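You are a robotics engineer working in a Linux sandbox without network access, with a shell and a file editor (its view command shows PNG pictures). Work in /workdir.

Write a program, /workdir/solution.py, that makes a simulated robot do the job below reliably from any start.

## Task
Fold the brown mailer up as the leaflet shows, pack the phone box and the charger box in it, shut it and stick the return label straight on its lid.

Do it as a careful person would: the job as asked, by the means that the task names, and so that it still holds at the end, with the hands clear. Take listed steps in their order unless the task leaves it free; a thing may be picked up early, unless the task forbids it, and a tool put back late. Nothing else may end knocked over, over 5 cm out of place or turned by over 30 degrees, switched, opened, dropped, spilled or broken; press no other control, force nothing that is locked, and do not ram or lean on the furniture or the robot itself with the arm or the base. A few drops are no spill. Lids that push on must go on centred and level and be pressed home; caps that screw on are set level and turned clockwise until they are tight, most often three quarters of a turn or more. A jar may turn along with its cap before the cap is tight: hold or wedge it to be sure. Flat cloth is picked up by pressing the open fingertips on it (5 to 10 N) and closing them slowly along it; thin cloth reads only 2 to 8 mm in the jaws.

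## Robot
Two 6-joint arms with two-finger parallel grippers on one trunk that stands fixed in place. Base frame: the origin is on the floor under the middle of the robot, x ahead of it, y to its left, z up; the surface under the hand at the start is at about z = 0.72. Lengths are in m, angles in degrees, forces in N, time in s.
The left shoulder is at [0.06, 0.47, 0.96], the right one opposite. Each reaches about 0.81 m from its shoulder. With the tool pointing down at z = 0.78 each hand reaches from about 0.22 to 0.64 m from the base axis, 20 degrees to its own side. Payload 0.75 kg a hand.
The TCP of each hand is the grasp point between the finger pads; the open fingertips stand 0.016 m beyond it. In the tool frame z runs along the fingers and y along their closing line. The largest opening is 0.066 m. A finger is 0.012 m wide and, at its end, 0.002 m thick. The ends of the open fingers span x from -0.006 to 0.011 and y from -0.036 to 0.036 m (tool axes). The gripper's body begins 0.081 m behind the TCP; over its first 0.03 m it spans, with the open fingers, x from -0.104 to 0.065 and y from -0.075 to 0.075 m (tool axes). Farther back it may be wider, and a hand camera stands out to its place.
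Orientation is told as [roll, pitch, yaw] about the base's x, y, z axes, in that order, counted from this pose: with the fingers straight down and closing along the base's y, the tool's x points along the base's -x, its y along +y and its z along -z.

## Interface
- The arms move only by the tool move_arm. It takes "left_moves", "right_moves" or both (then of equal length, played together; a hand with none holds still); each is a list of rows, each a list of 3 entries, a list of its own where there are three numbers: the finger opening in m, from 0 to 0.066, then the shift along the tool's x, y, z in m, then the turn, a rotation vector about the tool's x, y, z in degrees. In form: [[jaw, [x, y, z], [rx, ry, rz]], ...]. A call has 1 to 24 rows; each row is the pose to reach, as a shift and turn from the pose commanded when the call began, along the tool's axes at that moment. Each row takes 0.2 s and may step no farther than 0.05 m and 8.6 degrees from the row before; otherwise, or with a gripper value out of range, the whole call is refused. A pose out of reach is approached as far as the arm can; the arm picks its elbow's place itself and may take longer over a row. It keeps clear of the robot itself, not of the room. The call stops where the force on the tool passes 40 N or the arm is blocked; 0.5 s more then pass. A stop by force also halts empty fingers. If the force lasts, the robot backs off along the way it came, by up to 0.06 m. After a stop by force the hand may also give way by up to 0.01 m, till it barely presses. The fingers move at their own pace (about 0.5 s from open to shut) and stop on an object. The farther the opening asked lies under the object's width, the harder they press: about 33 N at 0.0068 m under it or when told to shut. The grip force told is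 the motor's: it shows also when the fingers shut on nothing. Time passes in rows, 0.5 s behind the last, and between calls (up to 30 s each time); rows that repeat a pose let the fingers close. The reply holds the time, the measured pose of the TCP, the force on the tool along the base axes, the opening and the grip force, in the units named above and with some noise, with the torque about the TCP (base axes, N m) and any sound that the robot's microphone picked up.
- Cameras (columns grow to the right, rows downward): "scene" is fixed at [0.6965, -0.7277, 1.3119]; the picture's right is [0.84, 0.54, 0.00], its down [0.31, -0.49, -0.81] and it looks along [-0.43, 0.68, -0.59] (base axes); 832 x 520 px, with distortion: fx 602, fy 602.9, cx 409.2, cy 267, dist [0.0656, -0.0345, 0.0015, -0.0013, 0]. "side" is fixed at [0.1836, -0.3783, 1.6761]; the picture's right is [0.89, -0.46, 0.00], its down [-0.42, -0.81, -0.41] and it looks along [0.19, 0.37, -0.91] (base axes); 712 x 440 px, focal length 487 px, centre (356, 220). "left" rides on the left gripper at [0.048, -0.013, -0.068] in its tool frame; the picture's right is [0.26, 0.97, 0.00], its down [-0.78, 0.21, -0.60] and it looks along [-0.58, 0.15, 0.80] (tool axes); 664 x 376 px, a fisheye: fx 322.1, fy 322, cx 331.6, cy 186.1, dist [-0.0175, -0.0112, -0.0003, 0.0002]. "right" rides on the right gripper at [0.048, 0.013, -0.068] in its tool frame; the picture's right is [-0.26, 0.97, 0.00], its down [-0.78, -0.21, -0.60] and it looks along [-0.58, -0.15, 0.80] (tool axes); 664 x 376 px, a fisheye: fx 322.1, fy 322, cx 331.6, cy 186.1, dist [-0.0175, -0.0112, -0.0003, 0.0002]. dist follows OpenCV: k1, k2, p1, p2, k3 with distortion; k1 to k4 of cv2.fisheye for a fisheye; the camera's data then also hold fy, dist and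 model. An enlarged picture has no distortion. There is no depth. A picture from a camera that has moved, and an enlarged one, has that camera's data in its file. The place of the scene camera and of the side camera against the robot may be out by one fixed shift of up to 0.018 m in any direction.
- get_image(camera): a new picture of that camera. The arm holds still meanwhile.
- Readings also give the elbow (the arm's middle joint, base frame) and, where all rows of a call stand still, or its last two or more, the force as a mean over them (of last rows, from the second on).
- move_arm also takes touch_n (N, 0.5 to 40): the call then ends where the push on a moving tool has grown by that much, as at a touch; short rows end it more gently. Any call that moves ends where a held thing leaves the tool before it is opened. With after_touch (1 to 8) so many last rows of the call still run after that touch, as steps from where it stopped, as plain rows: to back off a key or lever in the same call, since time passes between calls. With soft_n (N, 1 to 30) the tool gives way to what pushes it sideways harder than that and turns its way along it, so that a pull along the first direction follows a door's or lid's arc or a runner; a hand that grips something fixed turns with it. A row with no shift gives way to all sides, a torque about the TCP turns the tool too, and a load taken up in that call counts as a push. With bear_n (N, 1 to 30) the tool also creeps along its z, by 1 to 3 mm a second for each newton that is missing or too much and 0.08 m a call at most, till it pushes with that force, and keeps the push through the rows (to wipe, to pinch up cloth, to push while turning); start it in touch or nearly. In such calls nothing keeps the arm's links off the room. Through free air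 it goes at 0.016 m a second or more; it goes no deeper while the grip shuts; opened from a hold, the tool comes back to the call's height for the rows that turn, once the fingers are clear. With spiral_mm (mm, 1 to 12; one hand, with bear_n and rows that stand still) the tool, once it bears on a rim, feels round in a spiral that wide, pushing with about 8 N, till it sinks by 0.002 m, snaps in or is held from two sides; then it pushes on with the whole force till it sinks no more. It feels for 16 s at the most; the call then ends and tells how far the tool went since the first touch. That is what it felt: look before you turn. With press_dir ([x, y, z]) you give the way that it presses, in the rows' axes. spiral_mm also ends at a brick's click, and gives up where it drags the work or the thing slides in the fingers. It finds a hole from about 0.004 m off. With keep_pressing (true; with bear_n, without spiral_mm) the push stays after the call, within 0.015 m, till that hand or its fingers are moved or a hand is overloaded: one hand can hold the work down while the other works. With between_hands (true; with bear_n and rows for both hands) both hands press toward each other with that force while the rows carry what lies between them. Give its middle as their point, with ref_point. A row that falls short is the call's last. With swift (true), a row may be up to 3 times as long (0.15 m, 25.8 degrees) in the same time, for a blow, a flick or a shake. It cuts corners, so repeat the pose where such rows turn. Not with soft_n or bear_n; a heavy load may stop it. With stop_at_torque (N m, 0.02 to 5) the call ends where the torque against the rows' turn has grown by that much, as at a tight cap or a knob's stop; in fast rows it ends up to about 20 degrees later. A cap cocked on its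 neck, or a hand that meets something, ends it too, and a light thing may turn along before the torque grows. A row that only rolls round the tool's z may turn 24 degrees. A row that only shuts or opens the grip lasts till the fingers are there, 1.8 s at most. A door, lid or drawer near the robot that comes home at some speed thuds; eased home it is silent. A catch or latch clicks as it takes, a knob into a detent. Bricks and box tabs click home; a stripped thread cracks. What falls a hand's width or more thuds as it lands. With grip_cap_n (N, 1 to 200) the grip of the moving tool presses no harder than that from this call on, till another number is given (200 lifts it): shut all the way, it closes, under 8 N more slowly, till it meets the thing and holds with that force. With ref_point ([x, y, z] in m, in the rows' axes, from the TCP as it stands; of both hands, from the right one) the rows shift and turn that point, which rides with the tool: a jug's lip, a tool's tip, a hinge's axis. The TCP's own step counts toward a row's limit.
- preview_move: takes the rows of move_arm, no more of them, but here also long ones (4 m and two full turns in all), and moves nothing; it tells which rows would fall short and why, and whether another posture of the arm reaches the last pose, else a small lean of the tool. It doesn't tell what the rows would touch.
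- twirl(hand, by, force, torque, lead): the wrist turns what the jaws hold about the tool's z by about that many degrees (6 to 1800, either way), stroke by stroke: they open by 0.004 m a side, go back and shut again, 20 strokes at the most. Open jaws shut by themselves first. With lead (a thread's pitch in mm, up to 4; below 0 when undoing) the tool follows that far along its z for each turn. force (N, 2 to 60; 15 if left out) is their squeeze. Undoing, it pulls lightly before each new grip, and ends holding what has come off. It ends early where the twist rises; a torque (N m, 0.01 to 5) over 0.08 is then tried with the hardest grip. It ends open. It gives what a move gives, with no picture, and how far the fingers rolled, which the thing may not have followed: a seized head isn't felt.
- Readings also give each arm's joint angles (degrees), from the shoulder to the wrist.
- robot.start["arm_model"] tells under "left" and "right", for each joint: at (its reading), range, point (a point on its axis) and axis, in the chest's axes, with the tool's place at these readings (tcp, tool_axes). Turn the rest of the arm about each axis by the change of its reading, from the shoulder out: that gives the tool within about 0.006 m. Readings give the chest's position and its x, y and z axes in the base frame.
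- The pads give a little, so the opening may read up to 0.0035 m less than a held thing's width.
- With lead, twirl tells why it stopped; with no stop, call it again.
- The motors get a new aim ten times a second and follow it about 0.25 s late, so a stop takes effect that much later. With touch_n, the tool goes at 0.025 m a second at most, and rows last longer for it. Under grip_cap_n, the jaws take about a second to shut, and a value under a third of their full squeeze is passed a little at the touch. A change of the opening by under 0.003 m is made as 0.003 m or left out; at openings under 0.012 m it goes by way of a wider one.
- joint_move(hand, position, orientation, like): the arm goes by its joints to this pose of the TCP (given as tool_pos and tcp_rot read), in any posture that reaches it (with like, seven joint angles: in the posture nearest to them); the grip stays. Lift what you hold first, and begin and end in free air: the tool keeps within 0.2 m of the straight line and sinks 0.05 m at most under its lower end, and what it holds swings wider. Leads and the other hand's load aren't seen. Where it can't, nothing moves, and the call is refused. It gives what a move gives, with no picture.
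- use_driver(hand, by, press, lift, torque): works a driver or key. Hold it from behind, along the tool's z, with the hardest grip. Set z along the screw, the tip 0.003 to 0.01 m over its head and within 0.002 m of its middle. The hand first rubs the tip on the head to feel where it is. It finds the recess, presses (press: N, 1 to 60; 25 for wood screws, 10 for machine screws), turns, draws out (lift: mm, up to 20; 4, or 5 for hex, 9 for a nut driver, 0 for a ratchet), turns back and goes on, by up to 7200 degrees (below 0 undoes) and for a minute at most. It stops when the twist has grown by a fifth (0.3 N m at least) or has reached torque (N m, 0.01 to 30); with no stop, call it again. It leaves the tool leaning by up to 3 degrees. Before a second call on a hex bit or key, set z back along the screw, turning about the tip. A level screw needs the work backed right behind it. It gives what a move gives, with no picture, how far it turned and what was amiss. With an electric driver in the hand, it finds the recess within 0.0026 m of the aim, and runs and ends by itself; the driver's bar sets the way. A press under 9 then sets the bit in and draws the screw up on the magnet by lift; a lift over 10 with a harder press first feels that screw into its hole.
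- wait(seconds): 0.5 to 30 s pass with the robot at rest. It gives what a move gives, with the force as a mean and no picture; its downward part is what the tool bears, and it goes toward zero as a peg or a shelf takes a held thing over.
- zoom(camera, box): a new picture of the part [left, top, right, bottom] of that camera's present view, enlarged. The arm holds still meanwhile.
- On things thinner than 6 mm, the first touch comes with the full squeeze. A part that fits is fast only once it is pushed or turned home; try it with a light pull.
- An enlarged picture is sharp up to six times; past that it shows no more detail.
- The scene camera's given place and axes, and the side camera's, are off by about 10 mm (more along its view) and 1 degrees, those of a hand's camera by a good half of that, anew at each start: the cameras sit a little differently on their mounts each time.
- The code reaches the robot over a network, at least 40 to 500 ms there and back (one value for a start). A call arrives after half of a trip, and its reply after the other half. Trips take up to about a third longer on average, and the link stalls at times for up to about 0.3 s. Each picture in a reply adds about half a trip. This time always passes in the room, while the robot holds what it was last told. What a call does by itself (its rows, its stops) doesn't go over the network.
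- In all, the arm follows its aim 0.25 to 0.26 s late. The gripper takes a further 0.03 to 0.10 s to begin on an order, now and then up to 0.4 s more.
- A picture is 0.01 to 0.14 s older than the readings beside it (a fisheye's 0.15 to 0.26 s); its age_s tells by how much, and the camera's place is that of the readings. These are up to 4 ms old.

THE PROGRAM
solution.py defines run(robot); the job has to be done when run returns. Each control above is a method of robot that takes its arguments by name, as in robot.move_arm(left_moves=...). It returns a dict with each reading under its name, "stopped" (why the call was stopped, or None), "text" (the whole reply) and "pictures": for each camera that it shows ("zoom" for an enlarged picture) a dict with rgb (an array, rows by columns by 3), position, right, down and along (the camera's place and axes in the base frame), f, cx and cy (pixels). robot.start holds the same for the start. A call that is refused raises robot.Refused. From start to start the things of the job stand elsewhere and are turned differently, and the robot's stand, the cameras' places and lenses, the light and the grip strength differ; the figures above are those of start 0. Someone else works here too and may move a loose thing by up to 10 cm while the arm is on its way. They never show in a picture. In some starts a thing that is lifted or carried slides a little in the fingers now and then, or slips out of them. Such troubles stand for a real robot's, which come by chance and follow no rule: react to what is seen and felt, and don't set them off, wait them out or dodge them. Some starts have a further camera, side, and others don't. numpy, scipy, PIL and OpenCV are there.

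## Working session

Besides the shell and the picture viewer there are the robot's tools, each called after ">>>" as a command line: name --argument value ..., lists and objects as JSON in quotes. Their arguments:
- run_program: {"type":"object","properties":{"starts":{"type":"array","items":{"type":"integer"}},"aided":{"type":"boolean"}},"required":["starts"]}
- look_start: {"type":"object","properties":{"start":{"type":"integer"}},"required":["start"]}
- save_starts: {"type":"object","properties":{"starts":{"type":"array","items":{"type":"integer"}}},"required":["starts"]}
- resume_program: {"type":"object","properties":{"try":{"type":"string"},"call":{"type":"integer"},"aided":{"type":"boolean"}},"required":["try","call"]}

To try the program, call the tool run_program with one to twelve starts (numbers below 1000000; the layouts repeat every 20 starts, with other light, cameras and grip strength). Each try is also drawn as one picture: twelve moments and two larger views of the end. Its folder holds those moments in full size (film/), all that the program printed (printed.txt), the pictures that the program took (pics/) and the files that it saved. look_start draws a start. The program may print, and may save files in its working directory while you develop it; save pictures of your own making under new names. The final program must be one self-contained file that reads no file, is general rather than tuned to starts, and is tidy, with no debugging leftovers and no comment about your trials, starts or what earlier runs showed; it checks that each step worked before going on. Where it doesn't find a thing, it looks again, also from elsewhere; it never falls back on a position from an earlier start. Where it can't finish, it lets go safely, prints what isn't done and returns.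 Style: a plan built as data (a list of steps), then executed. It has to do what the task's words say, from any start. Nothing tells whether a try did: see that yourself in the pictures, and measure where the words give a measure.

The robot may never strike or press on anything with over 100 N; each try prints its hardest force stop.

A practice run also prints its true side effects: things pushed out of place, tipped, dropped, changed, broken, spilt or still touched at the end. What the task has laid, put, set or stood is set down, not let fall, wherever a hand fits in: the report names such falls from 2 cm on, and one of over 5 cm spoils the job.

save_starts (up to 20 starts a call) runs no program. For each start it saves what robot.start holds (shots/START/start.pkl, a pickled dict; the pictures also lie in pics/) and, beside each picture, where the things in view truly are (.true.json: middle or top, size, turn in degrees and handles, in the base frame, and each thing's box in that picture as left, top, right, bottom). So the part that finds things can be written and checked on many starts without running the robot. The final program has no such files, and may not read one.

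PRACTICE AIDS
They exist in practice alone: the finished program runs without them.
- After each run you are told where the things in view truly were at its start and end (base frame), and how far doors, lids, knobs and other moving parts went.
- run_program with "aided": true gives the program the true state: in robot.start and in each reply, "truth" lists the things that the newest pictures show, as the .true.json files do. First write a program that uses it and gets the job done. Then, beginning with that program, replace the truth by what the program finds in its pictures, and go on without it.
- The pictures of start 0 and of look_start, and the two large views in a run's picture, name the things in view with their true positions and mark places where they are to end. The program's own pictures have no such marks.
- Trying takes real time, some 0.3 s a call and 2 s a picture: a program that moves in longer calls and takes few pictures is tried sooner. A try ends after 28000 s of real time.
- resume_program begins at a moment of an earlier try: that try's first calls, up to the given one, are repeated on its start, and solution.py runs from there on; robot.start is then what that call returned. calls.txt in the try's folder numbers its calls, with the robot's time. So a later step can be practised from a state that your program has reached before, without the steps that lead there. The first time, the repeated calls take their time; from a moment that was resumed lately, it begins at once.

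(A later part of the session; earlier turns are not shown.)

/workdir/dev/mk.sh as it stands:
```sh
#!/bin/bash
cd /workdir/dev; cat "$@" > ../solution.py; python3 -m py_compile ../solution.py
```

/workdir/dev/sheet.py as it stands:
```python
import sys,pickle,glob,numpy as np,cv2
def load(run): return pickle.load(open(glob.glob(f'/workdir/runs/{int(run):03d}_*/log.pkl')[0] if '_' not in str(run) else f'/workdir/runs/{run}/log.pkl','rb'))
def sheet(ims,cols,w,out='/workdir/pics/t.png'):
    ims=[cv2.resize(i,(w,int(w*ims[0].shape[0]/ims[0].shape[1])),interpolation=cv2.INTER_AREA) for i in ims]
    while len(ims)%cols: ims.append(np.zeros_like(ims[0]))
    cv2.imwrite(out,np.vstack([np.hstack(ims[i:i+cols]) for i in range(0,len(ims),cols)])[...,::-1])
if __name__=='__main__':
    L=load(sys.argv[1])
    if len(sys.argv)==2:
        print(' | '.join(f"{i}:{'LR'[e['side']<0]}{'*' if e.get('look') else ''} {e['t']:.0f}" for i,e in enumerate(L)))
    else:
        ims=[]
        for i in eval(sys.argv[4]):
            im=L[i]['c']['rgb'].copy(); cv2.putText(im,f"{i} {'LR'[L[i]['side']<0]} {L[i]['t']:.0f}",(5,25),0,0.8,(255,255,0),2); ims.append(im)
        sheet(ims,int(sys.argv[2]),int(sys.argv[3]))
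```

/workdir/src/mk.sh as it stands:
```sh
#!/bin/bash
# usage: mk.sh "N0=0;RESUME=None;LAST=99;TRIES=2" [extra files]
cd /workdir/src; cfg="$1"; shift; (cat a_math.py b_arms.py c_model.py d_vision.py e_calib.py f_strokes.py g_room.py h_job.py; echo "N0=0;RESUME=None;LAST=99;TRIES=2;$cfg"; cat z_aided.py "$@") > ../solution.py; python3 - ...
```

```bash
cd /workdir/src; cat h_job.py; cat z_aided.py
```

```text
# ---------------------------------------------------------------- the job

TAG = {1: 'L', -1: 'R'}
ROLLED = {'outer': 89.5, 'top': 90, 'inner': 89.5, 'front_ear': 89.5, 'back_ear': 89.5}
PACKED_TOP = {'phone': 0.021, 'charger': 0.039}
LID_TOP = 0.061
SURE = 0.7                                  # the likeness from which a thing counts as seen
SEARCH = ((0.45, 0.25), (0.33, 0.33), (0.56, 0.3), (0.54, 0.1), (0.3, 0.12), (0.42, -0.05))
Grasp = namedtuple('Grasp', 'cost frame pitch R put')


class Job:
    """What is known of the table, and the steps of the work."""

    def __init__(self, robot):
        self.robot, self.drive = robot, Driver(robot)
        self.arms = self.drive.arms
        self.box, self.angles, self.locked = planar(0.31, 0, 0), dict.fromkeys(HINGES, 0.), set()
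        self.things, self.bounds, self.achieved, self.expected = {}, None, set(), {}

    # Looking.

    def lookout(self, side, rise=0):
        x, y, yaw = xy_yaw(self.box)
        frame = planar(np.clip(x, 0.31, 0.44), np.clip(y, -0.16, 0.16), np.clip(yaw, -0.2, 0.2))
        self.drive.perform(move('turn', LOOKOUT.but((0, 0, rise)), flip=False), side, frame)

    def both_views(self):
        for side in TAG:
            self.lookout(side)
        return self.drive.photos(*self.arms.values())

    def look(self, **expected):
        """See where the mailer and the loose boxes lie and how the mailer is folded. Returns the views."""
        free = [name for name in HINGES if name not in self.locked]
        expected = {name: angle for name, angle in expected.items() if name in free}
        for _ in range(3):
            views, before = self.both_views(), self.box
            tracker = Tracker(views, self.box, self.angles, expected,
                              [name for name in free if name in expected or abs(self.angles[name]) > 3])
            x = tracker.follow()
            if tracker.misfit(x) > 0.015:
                box, angles = tracker.unpack(x)
                tracker = Tracker(views, self.box, self.angles, expected, free)
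                x = tracker.search(np.r_[xy_yaw(box), [angles[name] for name in free]])
            self.box, angles = tracker.unpack(x)
            if tracker.misfit(x) < 0.05:
                self.angles = angles
                if apart(self.box, before)[0] < 0.04:
                    self.notice(views)
                    return views
        raise Trouble('the mailer does not look as it should')

    def note(self, name, T):
        self.things[name] = Thing(T, SIZES[name])
        if name == 'label':
            self.things['feeder'] = Thing(T @ pose([0.043, 0, 0]), (0.118, 0.12, 0.075))

    def notice(self, views):
        """Keep track of the boxes that are still to be packed."""
        for name in PACKED_TOP.keys() - self.achieved:
            likeness, T = best_spot(views, name, TABLE + SIZES[name][2], (0.45, 0.25), 0.3)
            if likeness > SURE and not self.inside(T):
                self.note(name, T)

    def inside(self, T):
        return (np.abs((inv(self.box) @ T)[:2, 3]) < (0.05, 0.085)).all()

    def peer(self, side, point, z):
        """A view of a point from high above."""
        out = (np.r_[point, 0] - shoulder(side)) * (1, 1, 0)
        height = TABLE + 0.235 - z
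        tips = shoulder(side) * (1, 1, 0) + unit(out) * np.clip(norm(out) - 0.6 * height, 0.2, 0.47) + (z + height) * UP
        arm = self.arms[side]
        self.drive.swing(arm, Aim(at_tip(tips, rz(np.arctan2(out[1], out[0])) @ DOWN), 0.066, np.zeros(3)))
        return self.drive.photos(arm)[0]

    def find(self, name):
        """Look for a thing where it was last seen, and then all over its side of the table."""
        side, z = -1 if name == 'label' else 1, TABLE + SIZES[name][2]
        hints = [self.things[name].pose[:2, 3]] if name in self.things else []
        self.lookout(side, 65)
        for hint in hints + [np.multiply(point, (1, side)) for point in SEARCH]:
            for _ in range(2):
                likeness, T = spot(self.peer(side, hint, z), name, z, hint, 0.22)
                if likeness < SURE or self.inside(T):
                    break
                if norm(T[:2, 3] - hint) < 0.03:
                    self.note(name, T)
                    return self.lookout(side, 65)
                hint = T[:2, 3]
        self.lookout(side, 65)
        raise Trouble(f'the {name} is not to be seen')

    # Making room and working.

    def make_room(self, options, ideal, fee=25, handicap=6, errand=None, **folds):
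        """Lay the mailer where one of the (stroke, side) options has room, and return its index."""
        sweeps = [Sweep(stroke, side, self.angles, {**self.angles, **folds}) for stroke, side in options]
        holds = tow_options(self.angles)
        tows = [Sweep(stroke, side, self.angles) for stroke, side in holds]
        for fee in (fee, fee + 25, fee + 70, np.inf):
            planner = Planner(self.arms, list(self.things.values()), self.bounds, errand)
            k, place, tow = planner.best(sweeps, tows, xy_yaw(self.box), np.r_[ideal, 0], fee, handicap)
            if tow is None:
                return k
            goal = planar(*place, self.box[2, 3])
            self.drive.perform(*holds[tow], self.box, goal)
            self.box = goal
            self.look()

    def work(self, stroke, side, **expected):
        """Play a stroke, and look at what it has done."""
        self.expected = expected
        self.drive.perform(stroke, side, self.box)
        return self.look(**expected)

    def folded(self, **least):
        return all(self.angles[name] >= angle for name, angle in least.items())

    def rolled(self, side):
        outer, top, inner = (self.angles[name + TAG[side]] for name in ('outer', 'top', 'inner'))
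        return outer > 80 and top + inner > 155

    def back_off(self, let_go=True):
        """Draw both hands out of the work."""
        for arm in sorted(self.arms.values(), key=lambda arm: norm(arm.row.aim.push)):
            for _ in range(3):
                T, jaw, arm.trim = arm.pose(), arm.row.aim.jaw, np.zeros(6)
                if apply(T, TIP)[2] > TABLE + 0.11:
                    break
                if let_go and arm.grip > 3 and arm.width > 0.001:
                    jaw = min(0.066, arm.width + 0.012)
                back = pose(-0.05 * T[:3, 2]) @ T
                above = pose(UP * max(0, TABLE + 0.14 - apply(back, TIP)[2])) @ back
                for poses, options in (([pose(0.002 * UP) @ T], {'hold': 2, 'grip_cap_n': 200}), ([back, above], {})):
                    aims = [Aim(X, jaw, np.zeros(3)) for X in poses]
                    self.drive.attempt(self.drive.move, {arm: aims}, step=15, **options)

    # The steps.

    def survey(self):
        """Find the flat blank, and calibrate the arms and their cameras on it."""
        scene = View(self.robot.get_image(camera='scene')['pictures']['scene'])
        self.box, share = find_blank([scene, *self.drive.photos(*self.arms.values())])
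        if share < 0.4:
            self.box = planar(0.31, 0, 0)
            self.box, share = find_blank([scene, *self.both_views()])
        sightings = []
        self.lookout(-1)
        for side, arm in self.arms.items():
            for T in survey_poses(side, self.box[1, 3]):
                self.drive.move({arm: [Aim(T, 0.066, np.zeros(3))]}, step=45, turn=8)
                view = self.drive.photos(arm)[0]
                if (seen := sight_blank(view, self.box)) is not None:
                    sightings.append((view, seen))
            self.lookout(side)
        if min(sum(view.arm is arm for view, _ in sightings) for arm in self.arms.values()) < 5:
            raise Trouble('the blank is not where it was first seen')
        self.box, misses = calibrate(self.arms, sightings, self.box)
        fitted = self.box
        for arm in self.arms.values():
            arm.stay(0.066)
        self.look()
        if np.percentile(misses, 80) > 0.002 or apart(fitted, self.box)[0] > 0.004:
            raise Trouble('the views of the blank do not agree')
        self.achieved.add('survey')

    def find_things(self):
        for name in SIZES.keys() - self.things.keys():
            self.find(name)
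        self.bounds = RIGHT_Y, max(self.box[1, 3] + 0.22, *(thing.rim()[:, 1].max() for thing in self.things.values()))

    def raise_wall(self, wall):
        ears = {side: f'{wall}_ear{TAG[side]}' for side in TAG}
        if self.angles[wall] > 35:
            pinch = []
            takes = [(take_standing_wall(wall, self.angles[wall], self.angles[ears[side]]), side) for side in TAG]
        else:
            pinch = pinch_stroke(82 if wall == 'back' else -80, 146.5)
            turns = (10, -8) if wall == 'back' else (-10,)
            takes = [(take_flat_wall(wall, turn), side) for side in TAG for turn in turns]
        options = [(pinch + wall_stroke(wall, *take), side) for take, side in takes]
        take, side = takes[self.make_room(options, (0.32, 0.04), **{wall: 150})]
        if pinch:
            self.work(pinch, side, **{ears[side]: 12})
            if self.angles[ears[side]] < 6:
                raise Trouble('the ear has not come up')
        self.work(wall_stroke(wall, *take), side, **{wall: 86, ears[side]: -3, ears[-side]: -10})

    def loosen_side(self, side):
        stroke = pinch_stroke(-20, 220.2, 36, 180)
        self.make_room([(stroke, side)], (0.35, 0.04 * side))
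        self.work(stroke, side, **{'inner' + TAG[side]: 11})

    def fold_ears(self, side):
        def stroke(walls):
            sweeps = (ear_stroke(wall, self.angles[wall], self.angles[ears[wall]]) for wall in walls)
            return held(sum(sweeps, []), HOLD_BASE, 22)

        ears = {wall: f'{wall}_ear{TAG[side]}' for wall in ('back', 'front')}
        walls = [wall for wall, ear in ears.items() if self.angles[ear] < 76]
        choices = [(walls, side_stroke() + seat_stroke())] * (side > 0) + [(walls, []), (walls[:1], [])]
        options = [(stroke(walls) + ahead, side) for walls, ahead in choices]
        walls = choices[self.make_room(options, (0.355, 0.03 * side), handicap=35)][0]
        self.work(stroke(walls), side, **{ears[wall]: 86 for wall in walls})

    def roll_side(self, side):
        tag, clicks = TAG[side], self.drive.clicks
        rolled = {name + tag: angle for name, angle in ROLLED.items()}
        if not self.rolled(side):
            if not self.folded(**{'front_ear' + tag: 60, 'back_ear' + tag: 60}):
                self.fold_ears(side)
            roll = held(side_stroke(), HOLD_BASE, 20)
            self.make_room([(roll + seat_stroke(), side)], (0.355, 0.03 * side), 70 if side > 0 else 25)
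            self.work(roll, side, **rolled)
        for force in (25, 32):
            if not self.rolled(side):
                raise Trouble('the inner wall has not stayed down')
            self.work(seat_stroke(force), side, **rolled)
            if self.drive.clicks >= clicks + 2:
                break
        if self.rolled(side):
            if self.locked:
                rolled.update(front=89.3, back=89.3)
            self.angles.update(rolled)
            self.locked.update(rolled)

    def grasps(self, name):
        """Ways to take a box, leaning as far as reach demands."""
        x, y, yaw = xy_yaw(self.things[name].pose)
        out = unit([x, y, 0] - shoulder(1) * [1, 1, 0])
        azimuth, to_read = np.arctan2(out[1], out[0]), inv(self.arms[1].error(self.arms[1].q))
        for quarter, put in enumerate(PUTS[name]):
            frame = planar(x, y, azimuth + (yaw + (quarter + 1) * np.pi / 2 - azimuth) % np.pi - np.pi / 2)
            toward = np.sign(frame[:3, :3].T @ np.cross(out, UP))
            for pitch, roll in product(range(0, 36, 4), (0, 4, 8)):
                R = ry(rad(pitch) * toward[1]) @ rx(rad(roll) * toward[0]) @ DOWN
                spare = min(leeway(postures(1, to_read @ frame @ way.pose(1))[0]) for way in pick_ways(R))
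                yield Grasp(4 * shortfall(spare, 5) + 0.5 * pitch + roll + 6 * quarter, frame, pitch * toward[1], R, put)

    def grasp(self, name):
        return min(self.grasps(name), key=lambda grasp: grasp.cost)

    def bypass(self, grasp):
        """The waypoint, in a grasp's frame, by which the hand keeps clear of the mailer's wing."""
        above, to_box = pick_ways(grasp.R)[0], inv(self.box) @ grasp.frame
        return above.but(to_box[1, :3] * max(0, BYPASS - apply(to_box, above.p / 1e3)[1] * 1e3))

    def sight_box(self, name):
        """Bring the left hand over a box, and return the grasp for where it lies now."""
        grasp = self.grasp(name)
        beside, above = self.bypass(grasp), pick_ways(grasp.R)[0]
        self.drive.perform(move('turn', beside, flip=False) + move('go', above), 1, grasp.frame)
        likeness, T = spot(self.drive.photos(self.arms[1])[0], name, TABLE + SIZES[name][2], grasp.frame[:2, 3], 0.06)
        if likeness < 0.6 or apart(T, self.things[name].pose)[0] > 0.02:
            self.drive.perform(move('go', beside), 1, grasp.frame)
            self.find(name)
            raise Trouble(f'the {name} box has moved')
        self.note(name, T)
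        return self.grasp(name)

    def is_packed(self, name, views):
        likeness, T = best_spot(views, name, self.box[2, 3] + PACKED_TOP[name], self.box[:2, 3], 0.1)
        return likeness > (0.5 if name == 'phone' else 0.65) and self.inside(T)

    def pack(self, name):
        if not self.is_packed(name, self.look()):
            grasp = self.grasp(name)
            errand = apply(grasp.frame, Sweep(pick_stroke(grasp.R, grasp.put.jaw), 1).points / 1e3)
            self.make_room([(put_stroke(grasp.put) + wing_stroke(), 1)], (0.36, 0.03), errand=errand)
            grasp = self.sight_box(name)
            beside = self.bypass(grasp)
            self.drive.perform(pick_stroke(grasp.R, grasp.put.jaw) + move('go', beside.but(grip=0)), 1, grasp.frame)
            put = grasp.put.but(R=grasp.put.R @ ry(-rad(grasp.pitch)))
            try:
                self.drive.perform(put_stroke(put), 1, self.box)
            except Trouble:
                if self.arms[1].width > 0.03 and self.arms[1].grip > 5:
                    self.back_off(let_go=False)
                    self.drive.perform(move('go', put.but(p=np.array([-30., BYPASS, 130]))), 1, self.box)
                    self.drive.perform(return_stroke(grasp.R, beside), 1, grasp.frame)
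                raise
            if not self.is_packed(name, self.look()) and self.drive.attempt(self.find, name):
                raise Trouble(f'the {name} box lies outside the mailer')
        self.achieved.add(name)
        del self.things[name]

    def fold_wings(self):
        self.make_room([(wing_stroke(), 1)], (0.36, 0.02))
        stroke = wing_stroke(*(self.angles[name] for name in ('lid', 'wingL', 'wingR')))
        self.work(stroke, 1, lid=65, wingL=88, wingR=88)

    def crease_tuck(self):
        def stroke():
            return crease_stroke(self.angles['lid'], self.angles['tuck'])

        self.make_room([(held(stroke() + tuck_stroke(), HOLD_WALL, 22), 1)], (0.36, 0.03))
        self.work(held(stroke(), HOLD_WALL, 22), 1, lid=46, tuck=59)

    def tuck_in(self):
        if self.angles['lid'] > 54:
            self.crease_tuck()
        self.work(held(tuck_stroke(), HOLD_WALL, 22), 1, lid=78, tuck=99)

    def shut_lid(self):
        self.work(shut_stroke(), 1, lid=91, tuck=88)

    def label_skew(self, views):
        """The angle (degrees) by which the label lies askew on the lid; None if it is not there."""
        likeness, T = best_spot(views, 'stuck label', self.box[2, 3] + LID_TOP, self.box[:2, 3], 0.08)
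        return (deg(xy_yaw(inv(self.box) @ T)[2]) + 90) % 180 - 90 if likeness > 0.55 else None

    def lay_label(self):
        def cost(turn, slope, flip):
            sweep = Sweep(peel_stroke(turn, slope, flip), -1)
            return (3 * shortfall(sweep.margins(place[None], self.bounds)[0, 0], 8) + planner.strain(sweep, place)
                    + 3 * shortfall(sweep.points[:, 2].min(), 30) + 0.3 * turn + abs(slope - 22))

        self.find('label')
        place, planner = xy_yaw(self.things['label'].pose), Planner(self.arms, [], self.bounds)
        grasp = min(product(range(0, 91, 15), (16, 22, 28, 34), (False, True)), key=lambda key: cost(*key))
        errand = apply(planar(*place), Sweep(peel_stroke(*grasp), -1).points / 1e3)
        options = [stick_stroke(grasp[0], flip) for flip in (False, True)]
        k = self.make_room([(stroke + smooth_stroke(), -1) for stroke in options], (0.39, 0.), errand=errand)
        self.drive.perform(peel_stroke(*grasp), -1, planar(*place))
        return self.work(options[k], -1)

    def stick_label(self):
        if self.label_skew(self.look()) is None and self.label_skew(self.lay_label()) is None:
            raise Trouble('the label is not on the lid')
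        skew = self.label_skew(self.work(smooth_stroke(), -1))
        if skew is None:
            raise Trouble('the label has not stayed on the lid')
        if abs(skew) > 5:
            print(f'The label lies {abs(skew):.0f} degrees askew.')
        self.achieved.add('label')

    def carry_out(self, step):
        """Try a step until it is done, and tell whether it is."""
        for _ in range(step.tries):
            if step.done(self):
                break
            self.expected = {}
            try:
                step.act(self, *step.arguments)
            except (Trouble, self.robot.Refused) as trouble:
                print(f'While trying to {step.title}: {trouble}')
                self.back_off()
                if 'survey' in self.achieved:
                    self.drive.attempt(self.look, **self.expected)
        return step.done(self)


Step = namedtuple('Step', 'title act arguments done tries', defaults=(5,))
PLAN = [
    Step('find the mailer', Job.survey, (), lambda job: 'survey' in job.achieved),
    Step('find the boxes and the label', Job.find_things, (), lambda job: job.bounds is not None, 2),
    Step('raise the front wall', Job.raise_wall, ('front',), lambda job: job.folded(front=79)),
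    Step('raise the back wall', Job.raise_wall, ('back',), lambda job: job.folded(back=78)),
    Step('loosen the left side', Job.loosen_side, (1,), lambda job: job.folded(innerL=6)),
    Step('loosen the right side', Job.loosen_side, (-1,), lambda job: job.folded(innerR=6)),
    Step('fold the right ears in', Job.fold_ears, (-1,), lambda job: job.folded(front_earR=76, back_earR=76), 6),
    Step('fold the left ears in', Job.fold_ears, (1,), lambda job: job.folded(front_earL=76, back_earL=76), 6),
    Step('roll the left side over', Job.roll_side, (1,), lambda job: 'topL' in job.locked),
    Step('roll the right side over', Job.roll_side, (-1,), lambda job: 'topR' in job.locked),
    Step('pack the phone box', Job.pack, ('phone',), lambda job: 'phone' in job.achieved, 6),
    Step('pack the charger box', Job.pack, ('charger',), lambda job: 'charger' in job.achieved, 6),
    Step('fold the wings in', Job.fold_wings, (), lambda job: job.folded(lid=45, wingL=76, wingR=76)),
    Step('crease the tuck flap', Job.crease_tuck, (), lambda job: job.folded(tuck=45)),
    Step('tuck the flap in', Job.tuck_in, (), lambda job: job.folded(lid=67, tuck=80)),
    Step('shut the lid', Job.shut_lid, (), lambda job: job.folded(lid=86, tuck=60), 3),
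    Step('stick the label on', Job.stick_label, (), lambda job: 'label' in job.achieved, 3),
]


def run(robot):
    job = Job(robot)
    for k, step in enumerate(PLAN):
        if not job.carry_out(step):
            job.back_off()
            print('Not done: ' + '; '.join(step.title for step in PLAN[k:]) + '.')
            return
    print('The mailer is folded, packed, shut and labelled.')
# ---- development harness (logging only)
import pickle, glob, time, traceback, builtins
np.set_printoptions(precision=3,suppress=True,linewidth=170)
_trace=open('trace.txt','w')
def print(*a):
    line=' '.join(map(str,a)); _trace.write(line+'\n'); _trace.flush()
    if globals().get('LOUD') or line.startswith(('FAILED','DONE','real','ERROR','While','The label')): builtins.print(line[:200])
SHORT={'front wall':'front','back wall':'back','lid':'lid','tuck flap':'tuck'}
for w,s,g in(('left','L',1),('right','R',-1)):
    for a,k in(('front ear','front_ear'),('back ear','back_ear'),('lid wing','wing'),('outer wall','outer'),('wall top','top'),('inner wall','inner')): SHORT[w+' '+a]=k+s
class Spy:
    def __init__(s,robot): s.r=robot; s.Refused=robot.Refused; s.start=robot.start; s.truth={}; s.now={}; s.n=0; s.t=0; s.log=[]; s.calls=[]; s.seen(robot.start); s.told={}; s.tag=''
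    def seen(s,r):
        s.t=r.get('time',s.t); now={SHORT.get(t['name'].replace('brown mailer ',''),t['name']):t for t in r.get('truth',[])}; s.now.update(now); s.truth.update(now)
        odd=[l for l in r['text'].split('\n') if l.startswith(('stopped','heard')) or 'short' in l and 'joints allow' not in l]
        if odd: print('   !',round(s.t),re.sub(r'\(the readings.*|; the commanded.*|stopped in |the force on the tool passed its limit|, approached as far as the arm can','',' '.join(odd))[:130])
    def __getattr__(s,name):
        def call(**kw):
            r=getattr(s.r,name)(**kw); s.n+=1; s.seen(r)
            if 'left_tool_pos' in r: s.last=r; s.calls.append((s.n,name,s.tag,kw,{k:v for k,v in r.items() if k not in('pictures','truth')}))
            return r
        return call
    def angles(s): return {k:v['now'] for k,v in s.now.items() if k in PANELS}
def wrap(owner,name):
    def deco(f):
        old=owner[name] if isinstance(owner,dict) else getattr(owner,name); new=lambda *a,**k:f(old,*a,**k)
        owner.__setitem__(name,new) if isinstance(owner,dict) else setattr(owner,name,new)
    return deco
@wrap(Driver,'photos')
def _(old,self,*arms):
    s=self.robot; s.now={}; V=old(self,*arms)
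    for v in V: s.log.append(dict(c=v.camera,side=v.arm.side,q=v.q,cal=v.arm.calibration,T=v.pose(),width=v.arm.width,tag=s.tag,truth=dict(s.truth),now=list(s.now),t=s.t,hand=v.arm.pose(),other=self.arms[-v.arm.side].pose()))
    return V
_m=[0]
@wrap(Tracker,'misfit')
def _(old,self,x): _m[0]=old(self,x); return _m[0]
@wrap(Tracker,'search')
def _(old,self,x): print(f'    search (misfit {_m[0]:.3f})'); return old(self,x)
@wrap(Job,'look')
def _(old,self,**ex):
    s=self.robot; before=dict(box=self.box,angles=dict(self.angles),expected=ex,locked=set(self.locked))
    try: return old(self,**ex)
    finally:
        for e in s.log[-2:]: e.update(look=True,before=before,box=self.box,angles=dict(self.angles))
        D=inv(before['box'])@self.box; A={k:v for k,v in self.angles.items() if abs(v-s.told.get(k,0))>3.5}; s.told.update(A); T=s.angles()
        print(f'  {s.t:.0f}s #{len(s.log)-2}',' '.join(f'{k}={v:.0f}' for k,v in A.items()),'| moved',(D[:2,3]*1e3).round().astype(int),int(deg(xy_yaw(D)[2]).round()),f'm{_m[0]*100:.1f}'*int(_m[0]>0.005),*[f'{k}!{T[k]:.0f}' for k in T if abs(T[k]-self.angles[k])>7])
@wrap(Planner,'best')
def _(old,self,sweeps,*a):
    k,place,tow=old(self,sweeps,*a); w=sweeps[k]
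    print(f'  plan {self.cost(w,place,a[2]):.0f} opt{k} {place[:2]} {deg(place[2]):.0f} tow={tow} gap {w.clearance(place[None],self.things)[0]:.0f} margin {w.margins(place[None],self.bounds).min():.0f} lee {w.leeway(place,self.arms):.0f}'); return k,place,tow
@wrap(globals(),'calibrate')
def _(old,*a): r=old(*a); print('  misses',(r[1]*1e3).round(1)); return r
@wrap(globals(),'find_blank')
def _(old,*a): r=old(*a); print('  blank',xy_yaw(r[0]),f'{r[1]:.2f}'); return r
@wrap(globals(),'best_spot')
def _(old,views,name,z,middle,radius):
    r=old(views,name,z,middle,radius)
    if radius<0.2 and r[1] is not None: print(f'    in box: {name} {r[0]:.2f}',((r[1][:2,3]-middle)*1e3).round(),deg(xy_yaw(r[1])[2]).round(1))
    return r
@wrap(Job,'note')
def _(old,self,name,T):
    if name not in self.things or apart(T,self.things[name].pose)[0]>0.012: print('    seen',name,T[:2,3],deg(xy_yaw(T)[2]).round())
    old(self,name,T)
@wrap(Job,'sight_box')
def _(old,self,name): g=old(self,name); print('    grasp',round(g.cost),g.pitch,g.put.jaw); return g
@wrap(Job,'label_skew')
def _(old,self,v): r=old(self,v); print('    skew',r); return r
@wrap(Job,'back_off')
def _(old,self,*a,**k):
    tb=sys.exc_info()[2]
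    if tb: print('    at',[(f.name,f.lineno) for f in traceback.extract_tb(tb)][1:4],f'call {self.robot.n} t {self.robot.t:.0f} #{len(self.robot.log)}'); self.drive.photos(*self.arms.values())
    old(self,*a,**k)
import sys
def checkpoint(job,i):
    s=job.robot; st=dict(i=i,cal={k:a.calibration for k,a in job.arms.items()},rows={k:tuple([a.row.command,tuple(a.row.aim),a.row.q,a.trailing,a.trim]) for k,a in job.arms.items()},things={k:tuple(t) for k,t in job.things.items()},told=s.told,
        job={k:v for k,v in vars(job).items() if k not in('robot','drive','arms','things')},t=s.t,n=s.n)
    pickle.dump(st,open(f'ck{i:02d}.pkl','wb'))
def restore(job,path):
    st=pickle.load(open(path,'rb')); s=job.robot; vars(job).update(st['job']); s.told=st['told']; job.things={k:Thing(*t) for k,t in st['things'].items()}
    for k,a in job.arms.items(): a.calibration=st['cal'][k]; c,aim,q,a.trailing,a.trim=st['rows'][k]; a.row=Row(c,Aim(*aim),q)
    s.n+=st['n']; return st['i']
def run(robot):
    s=Spy(robot); job=Job(s); first=0; t0=time.time()
    try:
        if RESUME: first=restore(job,glob.glob(f'/workdir/runs/{RESUME[0]}*/ck{RESUME[1]:02d}.pkl')[0])
        if 'PREP' in globals(): first=PREP(job) or first
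        for i,step in list(enumerate(PLAN))[first:LAST+1]:
            checkpoint(job,i); print(f'{i} {step.title} @{s.n}'); s.tag=step.title
            if not job.carry_out(step._replace(tries=min(step.tries,TRIES))): print('FAILED',step.title); job.back_off(); break
        else: checkpoint(job,min(LAST+1,len(PLAN))); print('DONE @',s.n)
    except Exception as e: print('ERROR',repr(e),[(f.name,f.lineno) for f in traceback.extract_tb(e.__traceback__)])
    print('real',round(time.time()-t0)); pickle.dump(s.log,open('log.pkl','wb')); pickle.dump(s.calls,open('calls.pkl','wb'))

TRACE=globals().get('TRACE')
if TRACE:
    _go=Driver.do_go; _last={}
    def traced(self,arms,frame,*ways,**o):
        s=self.robot; mode=TRACE(s,arms,ways,o)
        if not mode: return _go(self,arms,frame,*ways,**o)
        for k,w in enumerate(ways):
            try: _go(self,arms,frame,w,**{**o,'hold':o.get('hold',0) if k==len(ways)-1 else 0})
            finally:
                if mode>1: self.photos(*[arms[0],self.arms[-arms[0].side]][:mode-1])
                A={k:v for k,v in s.angles().items() if abs(v-_last.setdefault(k,v))>1.5}; _last.update(A); out=''
                for a in arms:
                    tip=apply(inv(frame)@a.pose(),w.offset(a.side))*1e3*[1,a.side,1]; F=frame[:3,:3].T@s.last[a.name+'_contact_force']*[1,a.side,1]
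                    out+=f' {a.name[0]} d{(tip-w.p).round().astype(int)} F{F.round().astype(int)} w{a.width*1e3:.1f}/{a.grip:.0f}'
                print(f'#{len(s.log)-1} {w.p.round().astype(int)}{out}',' '.join(f'{k}={v:.1f}' for k,v in A.items()))
    Driver.do_go=traced
if globals().get('LABELPICS',1):
    @wrap(Driver,'do_settle')
    def _(old,self,arms,frame):
        old(self,arms,frame)
        if 'label' in self.robot.tag and arms[0].side<0 and arms[0].width<0.002: self.photos(*self.arms.values())
```

```bash
cd /workdir/src; ./mk.sh "TRIES=4"; ls ../runs | tail -5; cat ../dev/v5.py; cat ../dev/ld.py; cat ../dev/ed.py
```

```text
074_start18
074_start2
074_start6
074_start9
075_start17
exec(open('/workdir/dev/ld.py').read()); import time
for run in sys.argv[1:]:
    L=load(run); st=ck(run,1); dB=st['dB']; arms={s:Arm(n) for n,s in SIDES.items()}; sightings=[]; box=st['job']['box']@planar(0.008,-0.006,0.03,0); t0=time.time()
    for e in L[:16]:
        a=arms[e['side']]; a.q=e['q']; v=View(e['c'],a); seen=sight_blank(v,box)
        if seen is not None: sightings.append((v,seen))
    B,m=calibrate(arms,sightings,box); print(run,len(m),(m*1e3).round(1),(inv(dB)@B@inv(st['job']['box'])@dB)[:3,3]*0,(B-st['job']['box'])[:3,3]*1e3,f'{time.time()-t0:.1f}s')
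    for i in (16,17,18,19,20):
        e=L[i]; v=View(e['c']); v.as_read=e['T']; out=''
        for name,key in(('phone','phone box'),('charger','charger box'),('label','return label')):
            t=L[20]['truth'][key]; z=TABLE+SIZES[name][2]; F=dB@planar(*t['centre'][:2],rad(t['yaw']+90*(z>0.75)),z); t0=time.time()
            s,T=spot(v,name,z,np.array([0.43,0.28*(1 if z<0.75 else -1)]),0.28)
            if T is not None: D=inv(F)@T; out+=f' | {name[:3]} {s:.2f} {(D[:2,3]*1e3).round().astype(int)} {deg(xy_yaw(D)[2]):.1f} {time.time()-t0:.1f}s'
        print('  ',i,out)
import sys,os,pickle,glob,json
sys.path.insert(0,'/workdir/dev')
from sheet import load,sheet
for _f in 'a_math b_arms c_model d_vision e_calib f_strokes g_room h_job'.split(): exec(compile(open(f'/workdir/src/{_f}.py').read(),_f,'exec'))
np.set_printoptions(precision=3,suppress=True,linewidth=170)
def calls(run): return pickle.load(open(glob.glob(f'/workdir/runs/{run}*/calls.pkl')[0],'rb'))
def ck(run,i): return pickle.load(open(glob.glob(f'/workdir/runs/{run}*/ck{i:02d}.pkl')[0],'rb'))
def sub(f,a,b,n=1):
    f='/workdir/src/'+f; s=open(f).read(); assert s.count(a)>=1,(f,a); open(f,'w').write(s.replace(a,b) if n==0 else s.replace(a,b,n))
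def cut(f,a,b,new):
    f='/workdir/src/'+f; s=open(f).read(); i=s.index(a); j=s.index(b,i) if b else len(s); open(f,'w').write(s[:i]+new+s[j:])
```

>>> run_program --starts '[6,3,5]' --aided true

```text
start 6: the program ran to its end; ended at 307 s after 168 calls; force stops 4, the hardest at 48 N; side effects: none; picture: runs/076_start6/film.png
truly, at the start (base frame, m): brown mailer middle [0.268, 0.11, 0.721], turned -76.0 degrees; phone box middle [0.469, 0.361, 0.729], turned -170.0 degrees; brown mailer inside top [0.272, 0.111, 0.723], turned -76.0 degrees; charger box middle [0.34, 0.324, 0.729], turned -48.0 degrees; return label middle [0.443, -0.177, 0.795], turned -80.0 degrees; brown mailer left lid wing middle [0.408, 0.257, 0.721], turned to 0.0 degrees (shut 90.0, open 0.0); brown mailer left back ear middle [0.321, 0.247, 0.721], turned to 0.0 degrees (shut 90.0, open 0.0); brown mailer left inner wall middle [0.222, 0.298, 0.721], turned to 0.0 degrees (shut 90.0, open 0.0); brown mailer right outer wall middle [0.299, -0.014, 0.721], turned to -0.0 degrees (shut 90.0, open 0.0); brown mailer right wall top middle [0.306, -0.046, 0.721], turned to 0.0 degrees (shut 90.0, open 0.0); brown mailer right inner wall middle [0.314, -0.077, 0.721], turned to 0.0 degrees (shut 90.0, open 0.0); brown mailer left wall top middle [0.229, 0.266, 0.721], turned to 0.0 degrees (shut 90.0, open 0.0); brown mailer right front ear middle [0.214, -0.027, 0.721], turned to -0.0 degrees (shut 90.0, open 0.0); brown mailer right back ear middle [0.379, 0.014, 0.721], turned to 0.0 degrees (shut 90.0, open 0.0); brown mailer left outer wall middle [0.237, 0.234, 0.721], turned to -0.0 degrees (shut 90.0, open 0.0); brown mailer front wall middle [0.185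, 0.09, 0.721], turned to 0.0 degrees (shut 90.0, open 0.0)
truly, at the end (base frame, m): brown mailer middle [0.267, 0.11, 0.722], turned -76.0 degrees; phone box middle [0.469, 0.361, 0.729], turned -170.0 degrees; brown mailer inside top [0.271, 0.111, 0.723], turned -76.0 degrees; charger box middle [0.34, 0.324, 0.729], turned -48.0 degrees; return label middle [0.443, -0.177, 0.795], turned -80.0 degrees; brown mailer left inner wall middle [0.221, 0.298, 0.722], turned to -0.0 degrees (shut 90.0, open 0.0); label feeder middle [0.485, -0.17, 0.757], turned -80.0 degrees; brown mailer right inner wall middle [0.314, -0.077, 0.722], turned to -0.0 degrees (shut 90.0, open 0.0); brown mailer left wall top middle [0.229, 0.266, 0.722], turned to -0.0 degrees (shut 90.0, open 0.0); brown mailer right wall top middle [0.306, -0.046, 0.722], turned to -0.0 degrees (shut 90.0, open 0.0); brown mailer left back ear middle [0.321, 0.247, 0.722], turned to 0.0 degrees (shut 90.0, open 0.0); brown mailer left outer wall middle [0.236, 0.235, 0.722], turned to 0.0 degrees (shut 90.0, open 0.0); brown mailer right outer wall middle [0.298, -0.014, 0.722], turned to 0.0 degrees (shut 90.0, open 0.0); brown mailer right back ear middle [0.378, 0.014, 0.722], turned to 0.0 degrees (shut 90.0, open 0.0); brown mailer left lid wing middle [0.407, 0.257, 0.722], turned to 0.0 degrees (shut 90.0, open 0.0); silver charging socket middle [0.355, -0.305, 0.722], turned -90.0 degrees
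truly, parts that move: brown mailer left lid wing turns from 90 (shut) to 0 (open) degrees: 0 at the start, 0 to 0 on the way, 0 at the end; brown mailer left back ear turns from 90 (shut) to 0 (open) degrees: 0 at the start, 0 to 0 on the way, 0 at the end; brown mailer left inner wall turns from 90 (shut) to 0 (open) degrees: 0 at the start, 0 to 0 on the way, -0 at the end; brown mailer right outer wall turns from 90 (shut) to 0 (open) degrees: -0 at the start, -0 to -0 on the way, 0 at the end; brown mailer right wall top turns from 90 (shut) to 0 (open) degrees: 0 at the start, 0 to 0 on the way, -0 at the end; brown mailer right inner wall turns from 90 (shut) to 0 (open) degrees: 0 at the start, 0 to 0 on the way, -0 at the end; brown mailer left wall top turns from 90 (shut) to 0 (open) degrees: 0 at the start, 0 to 0 on the way, -0 at the end; brown mailer right front ear turns from 90 (shut) to 0 (open) degrees: -0 at the start, -0 to -0 on the way, 0 at the end
While trying to raise the front wall: stopped in row 6 (left hand): the force on the tool passed its limit at 43 N (the readings are from after the stop); the commanded pose is now the measured one
While trying to raise the front wall: stopped in row 5 (left hand): the force on the tool passed its limit at 46 N (the readings are from after the stop); the commanded pose is now the measured one
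While trying to raise the front wall: stopped in row 7 (left hand): the force on the tool passed its limit at 45 N (the readings are from after the stop); the commanded pose is now the measured one
While trying to raise the front wall: stopped in row 5 (left hand): the force on the tool passed its limit at 48 N (the readings are from after the stop); the commanded pose is now the measured one
FAILED raise the front wall
real 158

start 3: the program ran to its end; ended at 1063 s after 589 calls; force stops 0; side effects: none; picture: runs/076_start3/film.png
truly, at the start (base frame, m): brown mailer middle [0.291, 0.025, 0.721], turned -67.0 degrees; phone box middle [0.612, 0.268, 0.729], turned 71.0 degrees; brown mailer inside top [0.295, 0.027, 0.723], turned -67.0 degrees; charger box middle [0.291, 0.282, 0.729], turned -110.0 degrees; return label middle [0.421, -0.241, 0.795], turned -73.0 degrees; brown mailer right outer wall middle [0.341, -0.092, 0.721], turned to -0.0 degrees (shut 90.0, open 0.0); brown mailer right wall top middle [0.354, -0.123, 0.721], turned to 0.0 degrees (shut 90.0, open 0.0); brown mailer right inner wall middle [0.367, -0.152, 0.721], turned to 0.0 degrees (shut 90.0, open 0.0); brown mailer right front ear middle [0.26, -0.118, 0.721], turned to -0.0 degrees (shut 90.0, open 0.0); brown mailer left lid wing middle [0.406, 0.192, 0.721], turned to 0.0 degrees (shut 90.0, open 0.0); brown mailer right back ear middle [0.416, -0.052, 0.721], turned to 0.0 degrees (shut 90.0, open 0.0); label feeder middle [0.462, -0.228, 0.757], turned -73.0 degrees; brown mailer left back ear middle [0.322, 0.169, 0.721], turned to 0.0 degrees (shut 90.0, open 0.0); brown mailer tuck flap middle [0.522, 0.124, 0.721], turned to -0.0 degrees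 (shut 90.0, open 0.0); brown mailer front wall middle [0.212, -0.008, 0.721], turned to 0.0 degrees (shut 90.0, open 0.0); brown mailer lid middle [0.448, 0.092, 0.721], turned to -0.0 degrees (shut 90.0, open 0.0)
truly, at the end (base frame, m): brown mailer middle [0.365, 0.036, 0.721], turned -90.0 degrees; phone box middle [0.682, 0.254, 0.729], turned 76.0 degrees; brown mailer inside top [0.369, 0.036, 0.723], turned -90.0 degrees; charger box middle [0.306, 0.306, 0.729], turned -87.0 degrees; return label middle [0.421, -0.241, 0.795], turned -73.0 degrees; brown mailer left lid wing middle [0.422, 0.145, 0.836], turned to 0.2 degrees (shut 90.0, open 0.0); brown mailer right lid wing middle [0.422, -0.073, 0.836], turned to 0.6 degrees (shut 90.0, open 0.0); label feeder middle [0.462, -0.228, 0.757], turned -73.0 degrees; brown mailer left wall top middle [0.365, 0.131, 0.78], turned to 92.2 degrees (shut 90.0, open 0.0); brown mailer right wall top middle [0.365, -0.059, 0.781], turned to 90.3 degrees (shut 90.0, open 0.0); brown mailer left outer wall middle [0.365, 0.134, 0.751], turned to 89.5 degrees (shut 90.0, open 0.0); brown mailer right outer wall middle [0.365, -0.063, 0.751], turned to 89.5 degrees (shut 90.0, open 0.0); brown mailer left inner wall middle [0.365, 0.127, 0.751], turned to 87.1 degrees (shut 90.0, open 0.0); brown mailer left front ear middle [0.333, 0.131, 0.75], turned to 89.5 degrees (shut 90.0, open 0.0); brown mailer left back ear middle [0.396, 0.131, 0.75], turned to 89.5 degrees (shut 90.0, open 0.0); brown mailer right inner wall middle [0.365, -0.056, 0.751], turned to 89.0 degrees (shut 90.0, open 0.0)
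truly, parts that move: brown mailer right outer wall turns from 90 (shut) to 0 (open) degrees: -0 at the start, -2.5 to 90.4 on the way, 89.5 at the end; brown mailer right wall top turns from 90 (shut) to 0 (open) degrees: 0 at the start, -0.5 to 99.8 on the way, 90.3 at the end; brown mailer right inner wall turns from 90 (shut) to 0 (open) degrees: 0 at the start, 0 to 117.7 on the way, 89 at the end; brown mailer right front ear turns from 90 (shut) to 0 (open) degrees: -0 at the start, -27.9 to 166.1 on the way, 89.5 at the end; brown mailer left lid wing turns from 90 (shut) to 0 (open) degrees: 0 at the start, 0 to 0.2 on the way, 0.2 at the end; brown mailer right back ear turns from 90 (shut) to 0 (open) degrees: 0 at the start, -17.7 to 160.2 on the way, 89.5 at the end; brown mailer left back ear turns from 90 (shut) to 0 (open) degrees: 0 at the start, -26.9 to 156.5 on the way, 89.5 at the end; brown mailer tuck flap turns from 90 (shut) to 0 (open) degrees: -0 at the start, -0 to -0 on the way, -0 at the end
While trying to find the mailer: the blank is not where it was first seen
While trying to pack the phone box: the left hand does not hold what it should
While trying to pack the phone box: a pose is out of the left arm's reach
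While trying to pack the phone box: a pose is out of the left arm's reach
While trying to pack the phone box: a pose is out of the left arm's reach
FAILED pack the phone box
real 591

start 5: the program ran to its end; ended at 1474 s after 854 calls; force stops 1, the hardest at 40 N; side effects: none; picture: runs/076_start5/film.png
truly, at the start (base frame, m): brown mailer middle [0.275, 0.039, 0.721], turned -120.0 degrees; phone box middle [0.508, 0.264, 0.729], turned 86.0 degrees; brown mailer inside top [0.278, 0.037, 0.723], turned -120.0 degrees; charger box middle [0.41, 0.29, 0.729], turned -76.0 degrees; return label middle [0.424, -0.303, 0.795], turned -102.0 degrees; brown mailer left inner wall middle [0.371, 0.206, 0.721], turned to 0.0 degrees (shut 90.0, open 0.0); brown mailer left wall top middle [0.355, 0.178, 0.721], turned to 0.0 degrees (shut 90.0, open 0.0); brown mailer left outer wall middle [0.338, 0.15, 0.721], turned to -0.0 degrees (shut 90.0, open 0.0); brown mailer left front ear middle [0.261, 0.185, 0.721], turned to -0.0 degrees (shut 90.0, open 0.0); brown mailer left back ear middle [0.408, 0.101, 0.721], turned to 0.0 degrees (shut 90.0, open 0.0); brown mailer right back ear middle [0.289, -0.108, 0.721], turned to 0.0 degrees (shut 90.0, open 0.0); brown mailer right lid wing middle [0.37, -0.141, 0.721], turned to 0.0 degrees (shut 90.0, open 0.0); brown mailer back wall middle [0.35, -0.004, 0.721], turned to -0.0 degrees (shut 90.0, open 0.0); brown mailer lid middle [0.423, -0.046, 0.721], turned to -0.0 degrees (shut 90.0, open 0.0); brown mailer right outer wall middle [0.211, -0.073, 0.721], turned to -0.0 degrees (shut 90.0, open 0.0); brown mailer right wall top middle [0.195, -0.101, 0.721], turned to 0.0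 degrees (shut 90.0, open 0.0)
truly, at the end (base frame, m): brown mailer middle [0.383, -0.003, 0.721], turned -83.0 degrees; phone box middle [0.391, -0.001, 0.732], turned 96.0 degrees; brown mailer inside top [0.387, -0.003, 0.723], turned -83.0 degrees; charger box middle [0.375, -0.001, 0.75], turned -83.0 degrees; return label middle [0.384, -0.03, 0.78], turned -84.0 degrees; label feeder middle [0.466, -0.312, 0.757], turned -102.0 degrees; brown mailer left wall top middle [0.372, 0.091, 0.781], turned to 88.0 degrees (shut 90.0, open 0.0); brown mailer right wall top middle [0.394, -0.098, 0.78], turned to 93.9 degrees (shut 90.0, open 0.0); brown mailer left outer wall middle [0.371, 0.094, 0.751], turned to 89.5 degrees (shut 90.0, open 0.0); brown mailer right outer wall middle [0.394, -0.101, 0.751], turned to 89.6 degrees (shut 90.0, open 0.0); brown mailer left lid wing middle [0.373, 0.083, 0.757], turned to 88.9 degrees (shut 90.0, open 0.0); brown mailer left inner wall middle [0.372, 0.087, 0.752], turned to 91.3 degrees (shut 90.0, open 0.0); brown mailer left back ear middle [0.402, 0.095, 0.749], turned to 89.5 degrees (shut 90.0, open 0.0); brown mailer right lid wing middle [0.393, -0.09, 0.756], turned to 88.9 degrees (shut 90.0, open 0.0); brown mailer left front ear middle [0.34, 0.087, 0.75], turned to 89.5 degrees (shut 90.0, open 0.0); brown mailer right inner wall middle [0.393, -0.094, 0.751], turned to 85.4 degrees (shut 90.0, open 0.0)
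truly, parts that move: brown mailer left inner wall turns from 90 (shut) to 0 (open) degrees: 0 at the start, 0 to 112.7 on the way, 91.3 at the end; brown mailer left wall top turns from 90 (shut) to 0 (open) degrees: 0 at the start, 0 to 89.3 on the way, 88 at the end; brown mailer left outer wall turns from 90 (shut) to 0 (open) degrees: -0 at the start, -0.2 to 91.9 on the way, 89.5 at the end; brown mailer left front ear turns from 90 (shut) to 0 (open) degrees: -0 at the start, -19.3 to 162.5 on the way, 89.5 at the end; brown mailer left back ear turns from 90 (shut) to 0 (open) degrees: 0 at the start, -27.6 to 162.6 on the way, 89.5 at the end; brown mailer right back ear turns from 90 (shut) to 0 (open) degrees: 0 at the start, -21.1 to 168.6 on the way, 89.5 at the end; brown mailer right lid wing turns from 90 (shut) to 0 (open) degrees: 0 at the start, -0.4 to 94.8 on the way, 88.9 at the end; brown mailer back wall turns from 90 (shut) to 0 (open) degrees: -0 at the start, -0.3 to 91.3 on the way, 91.1 at the end
While trying to find the mailer: the blank is not where it was first seen
While trying to fold the left ears in: stopped in row 15 (right hand): the force on the tool passed its limit at 40 N (the readings are from after the stop); the commanded pose is now the measured one
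DONE @ 854
real 820
```

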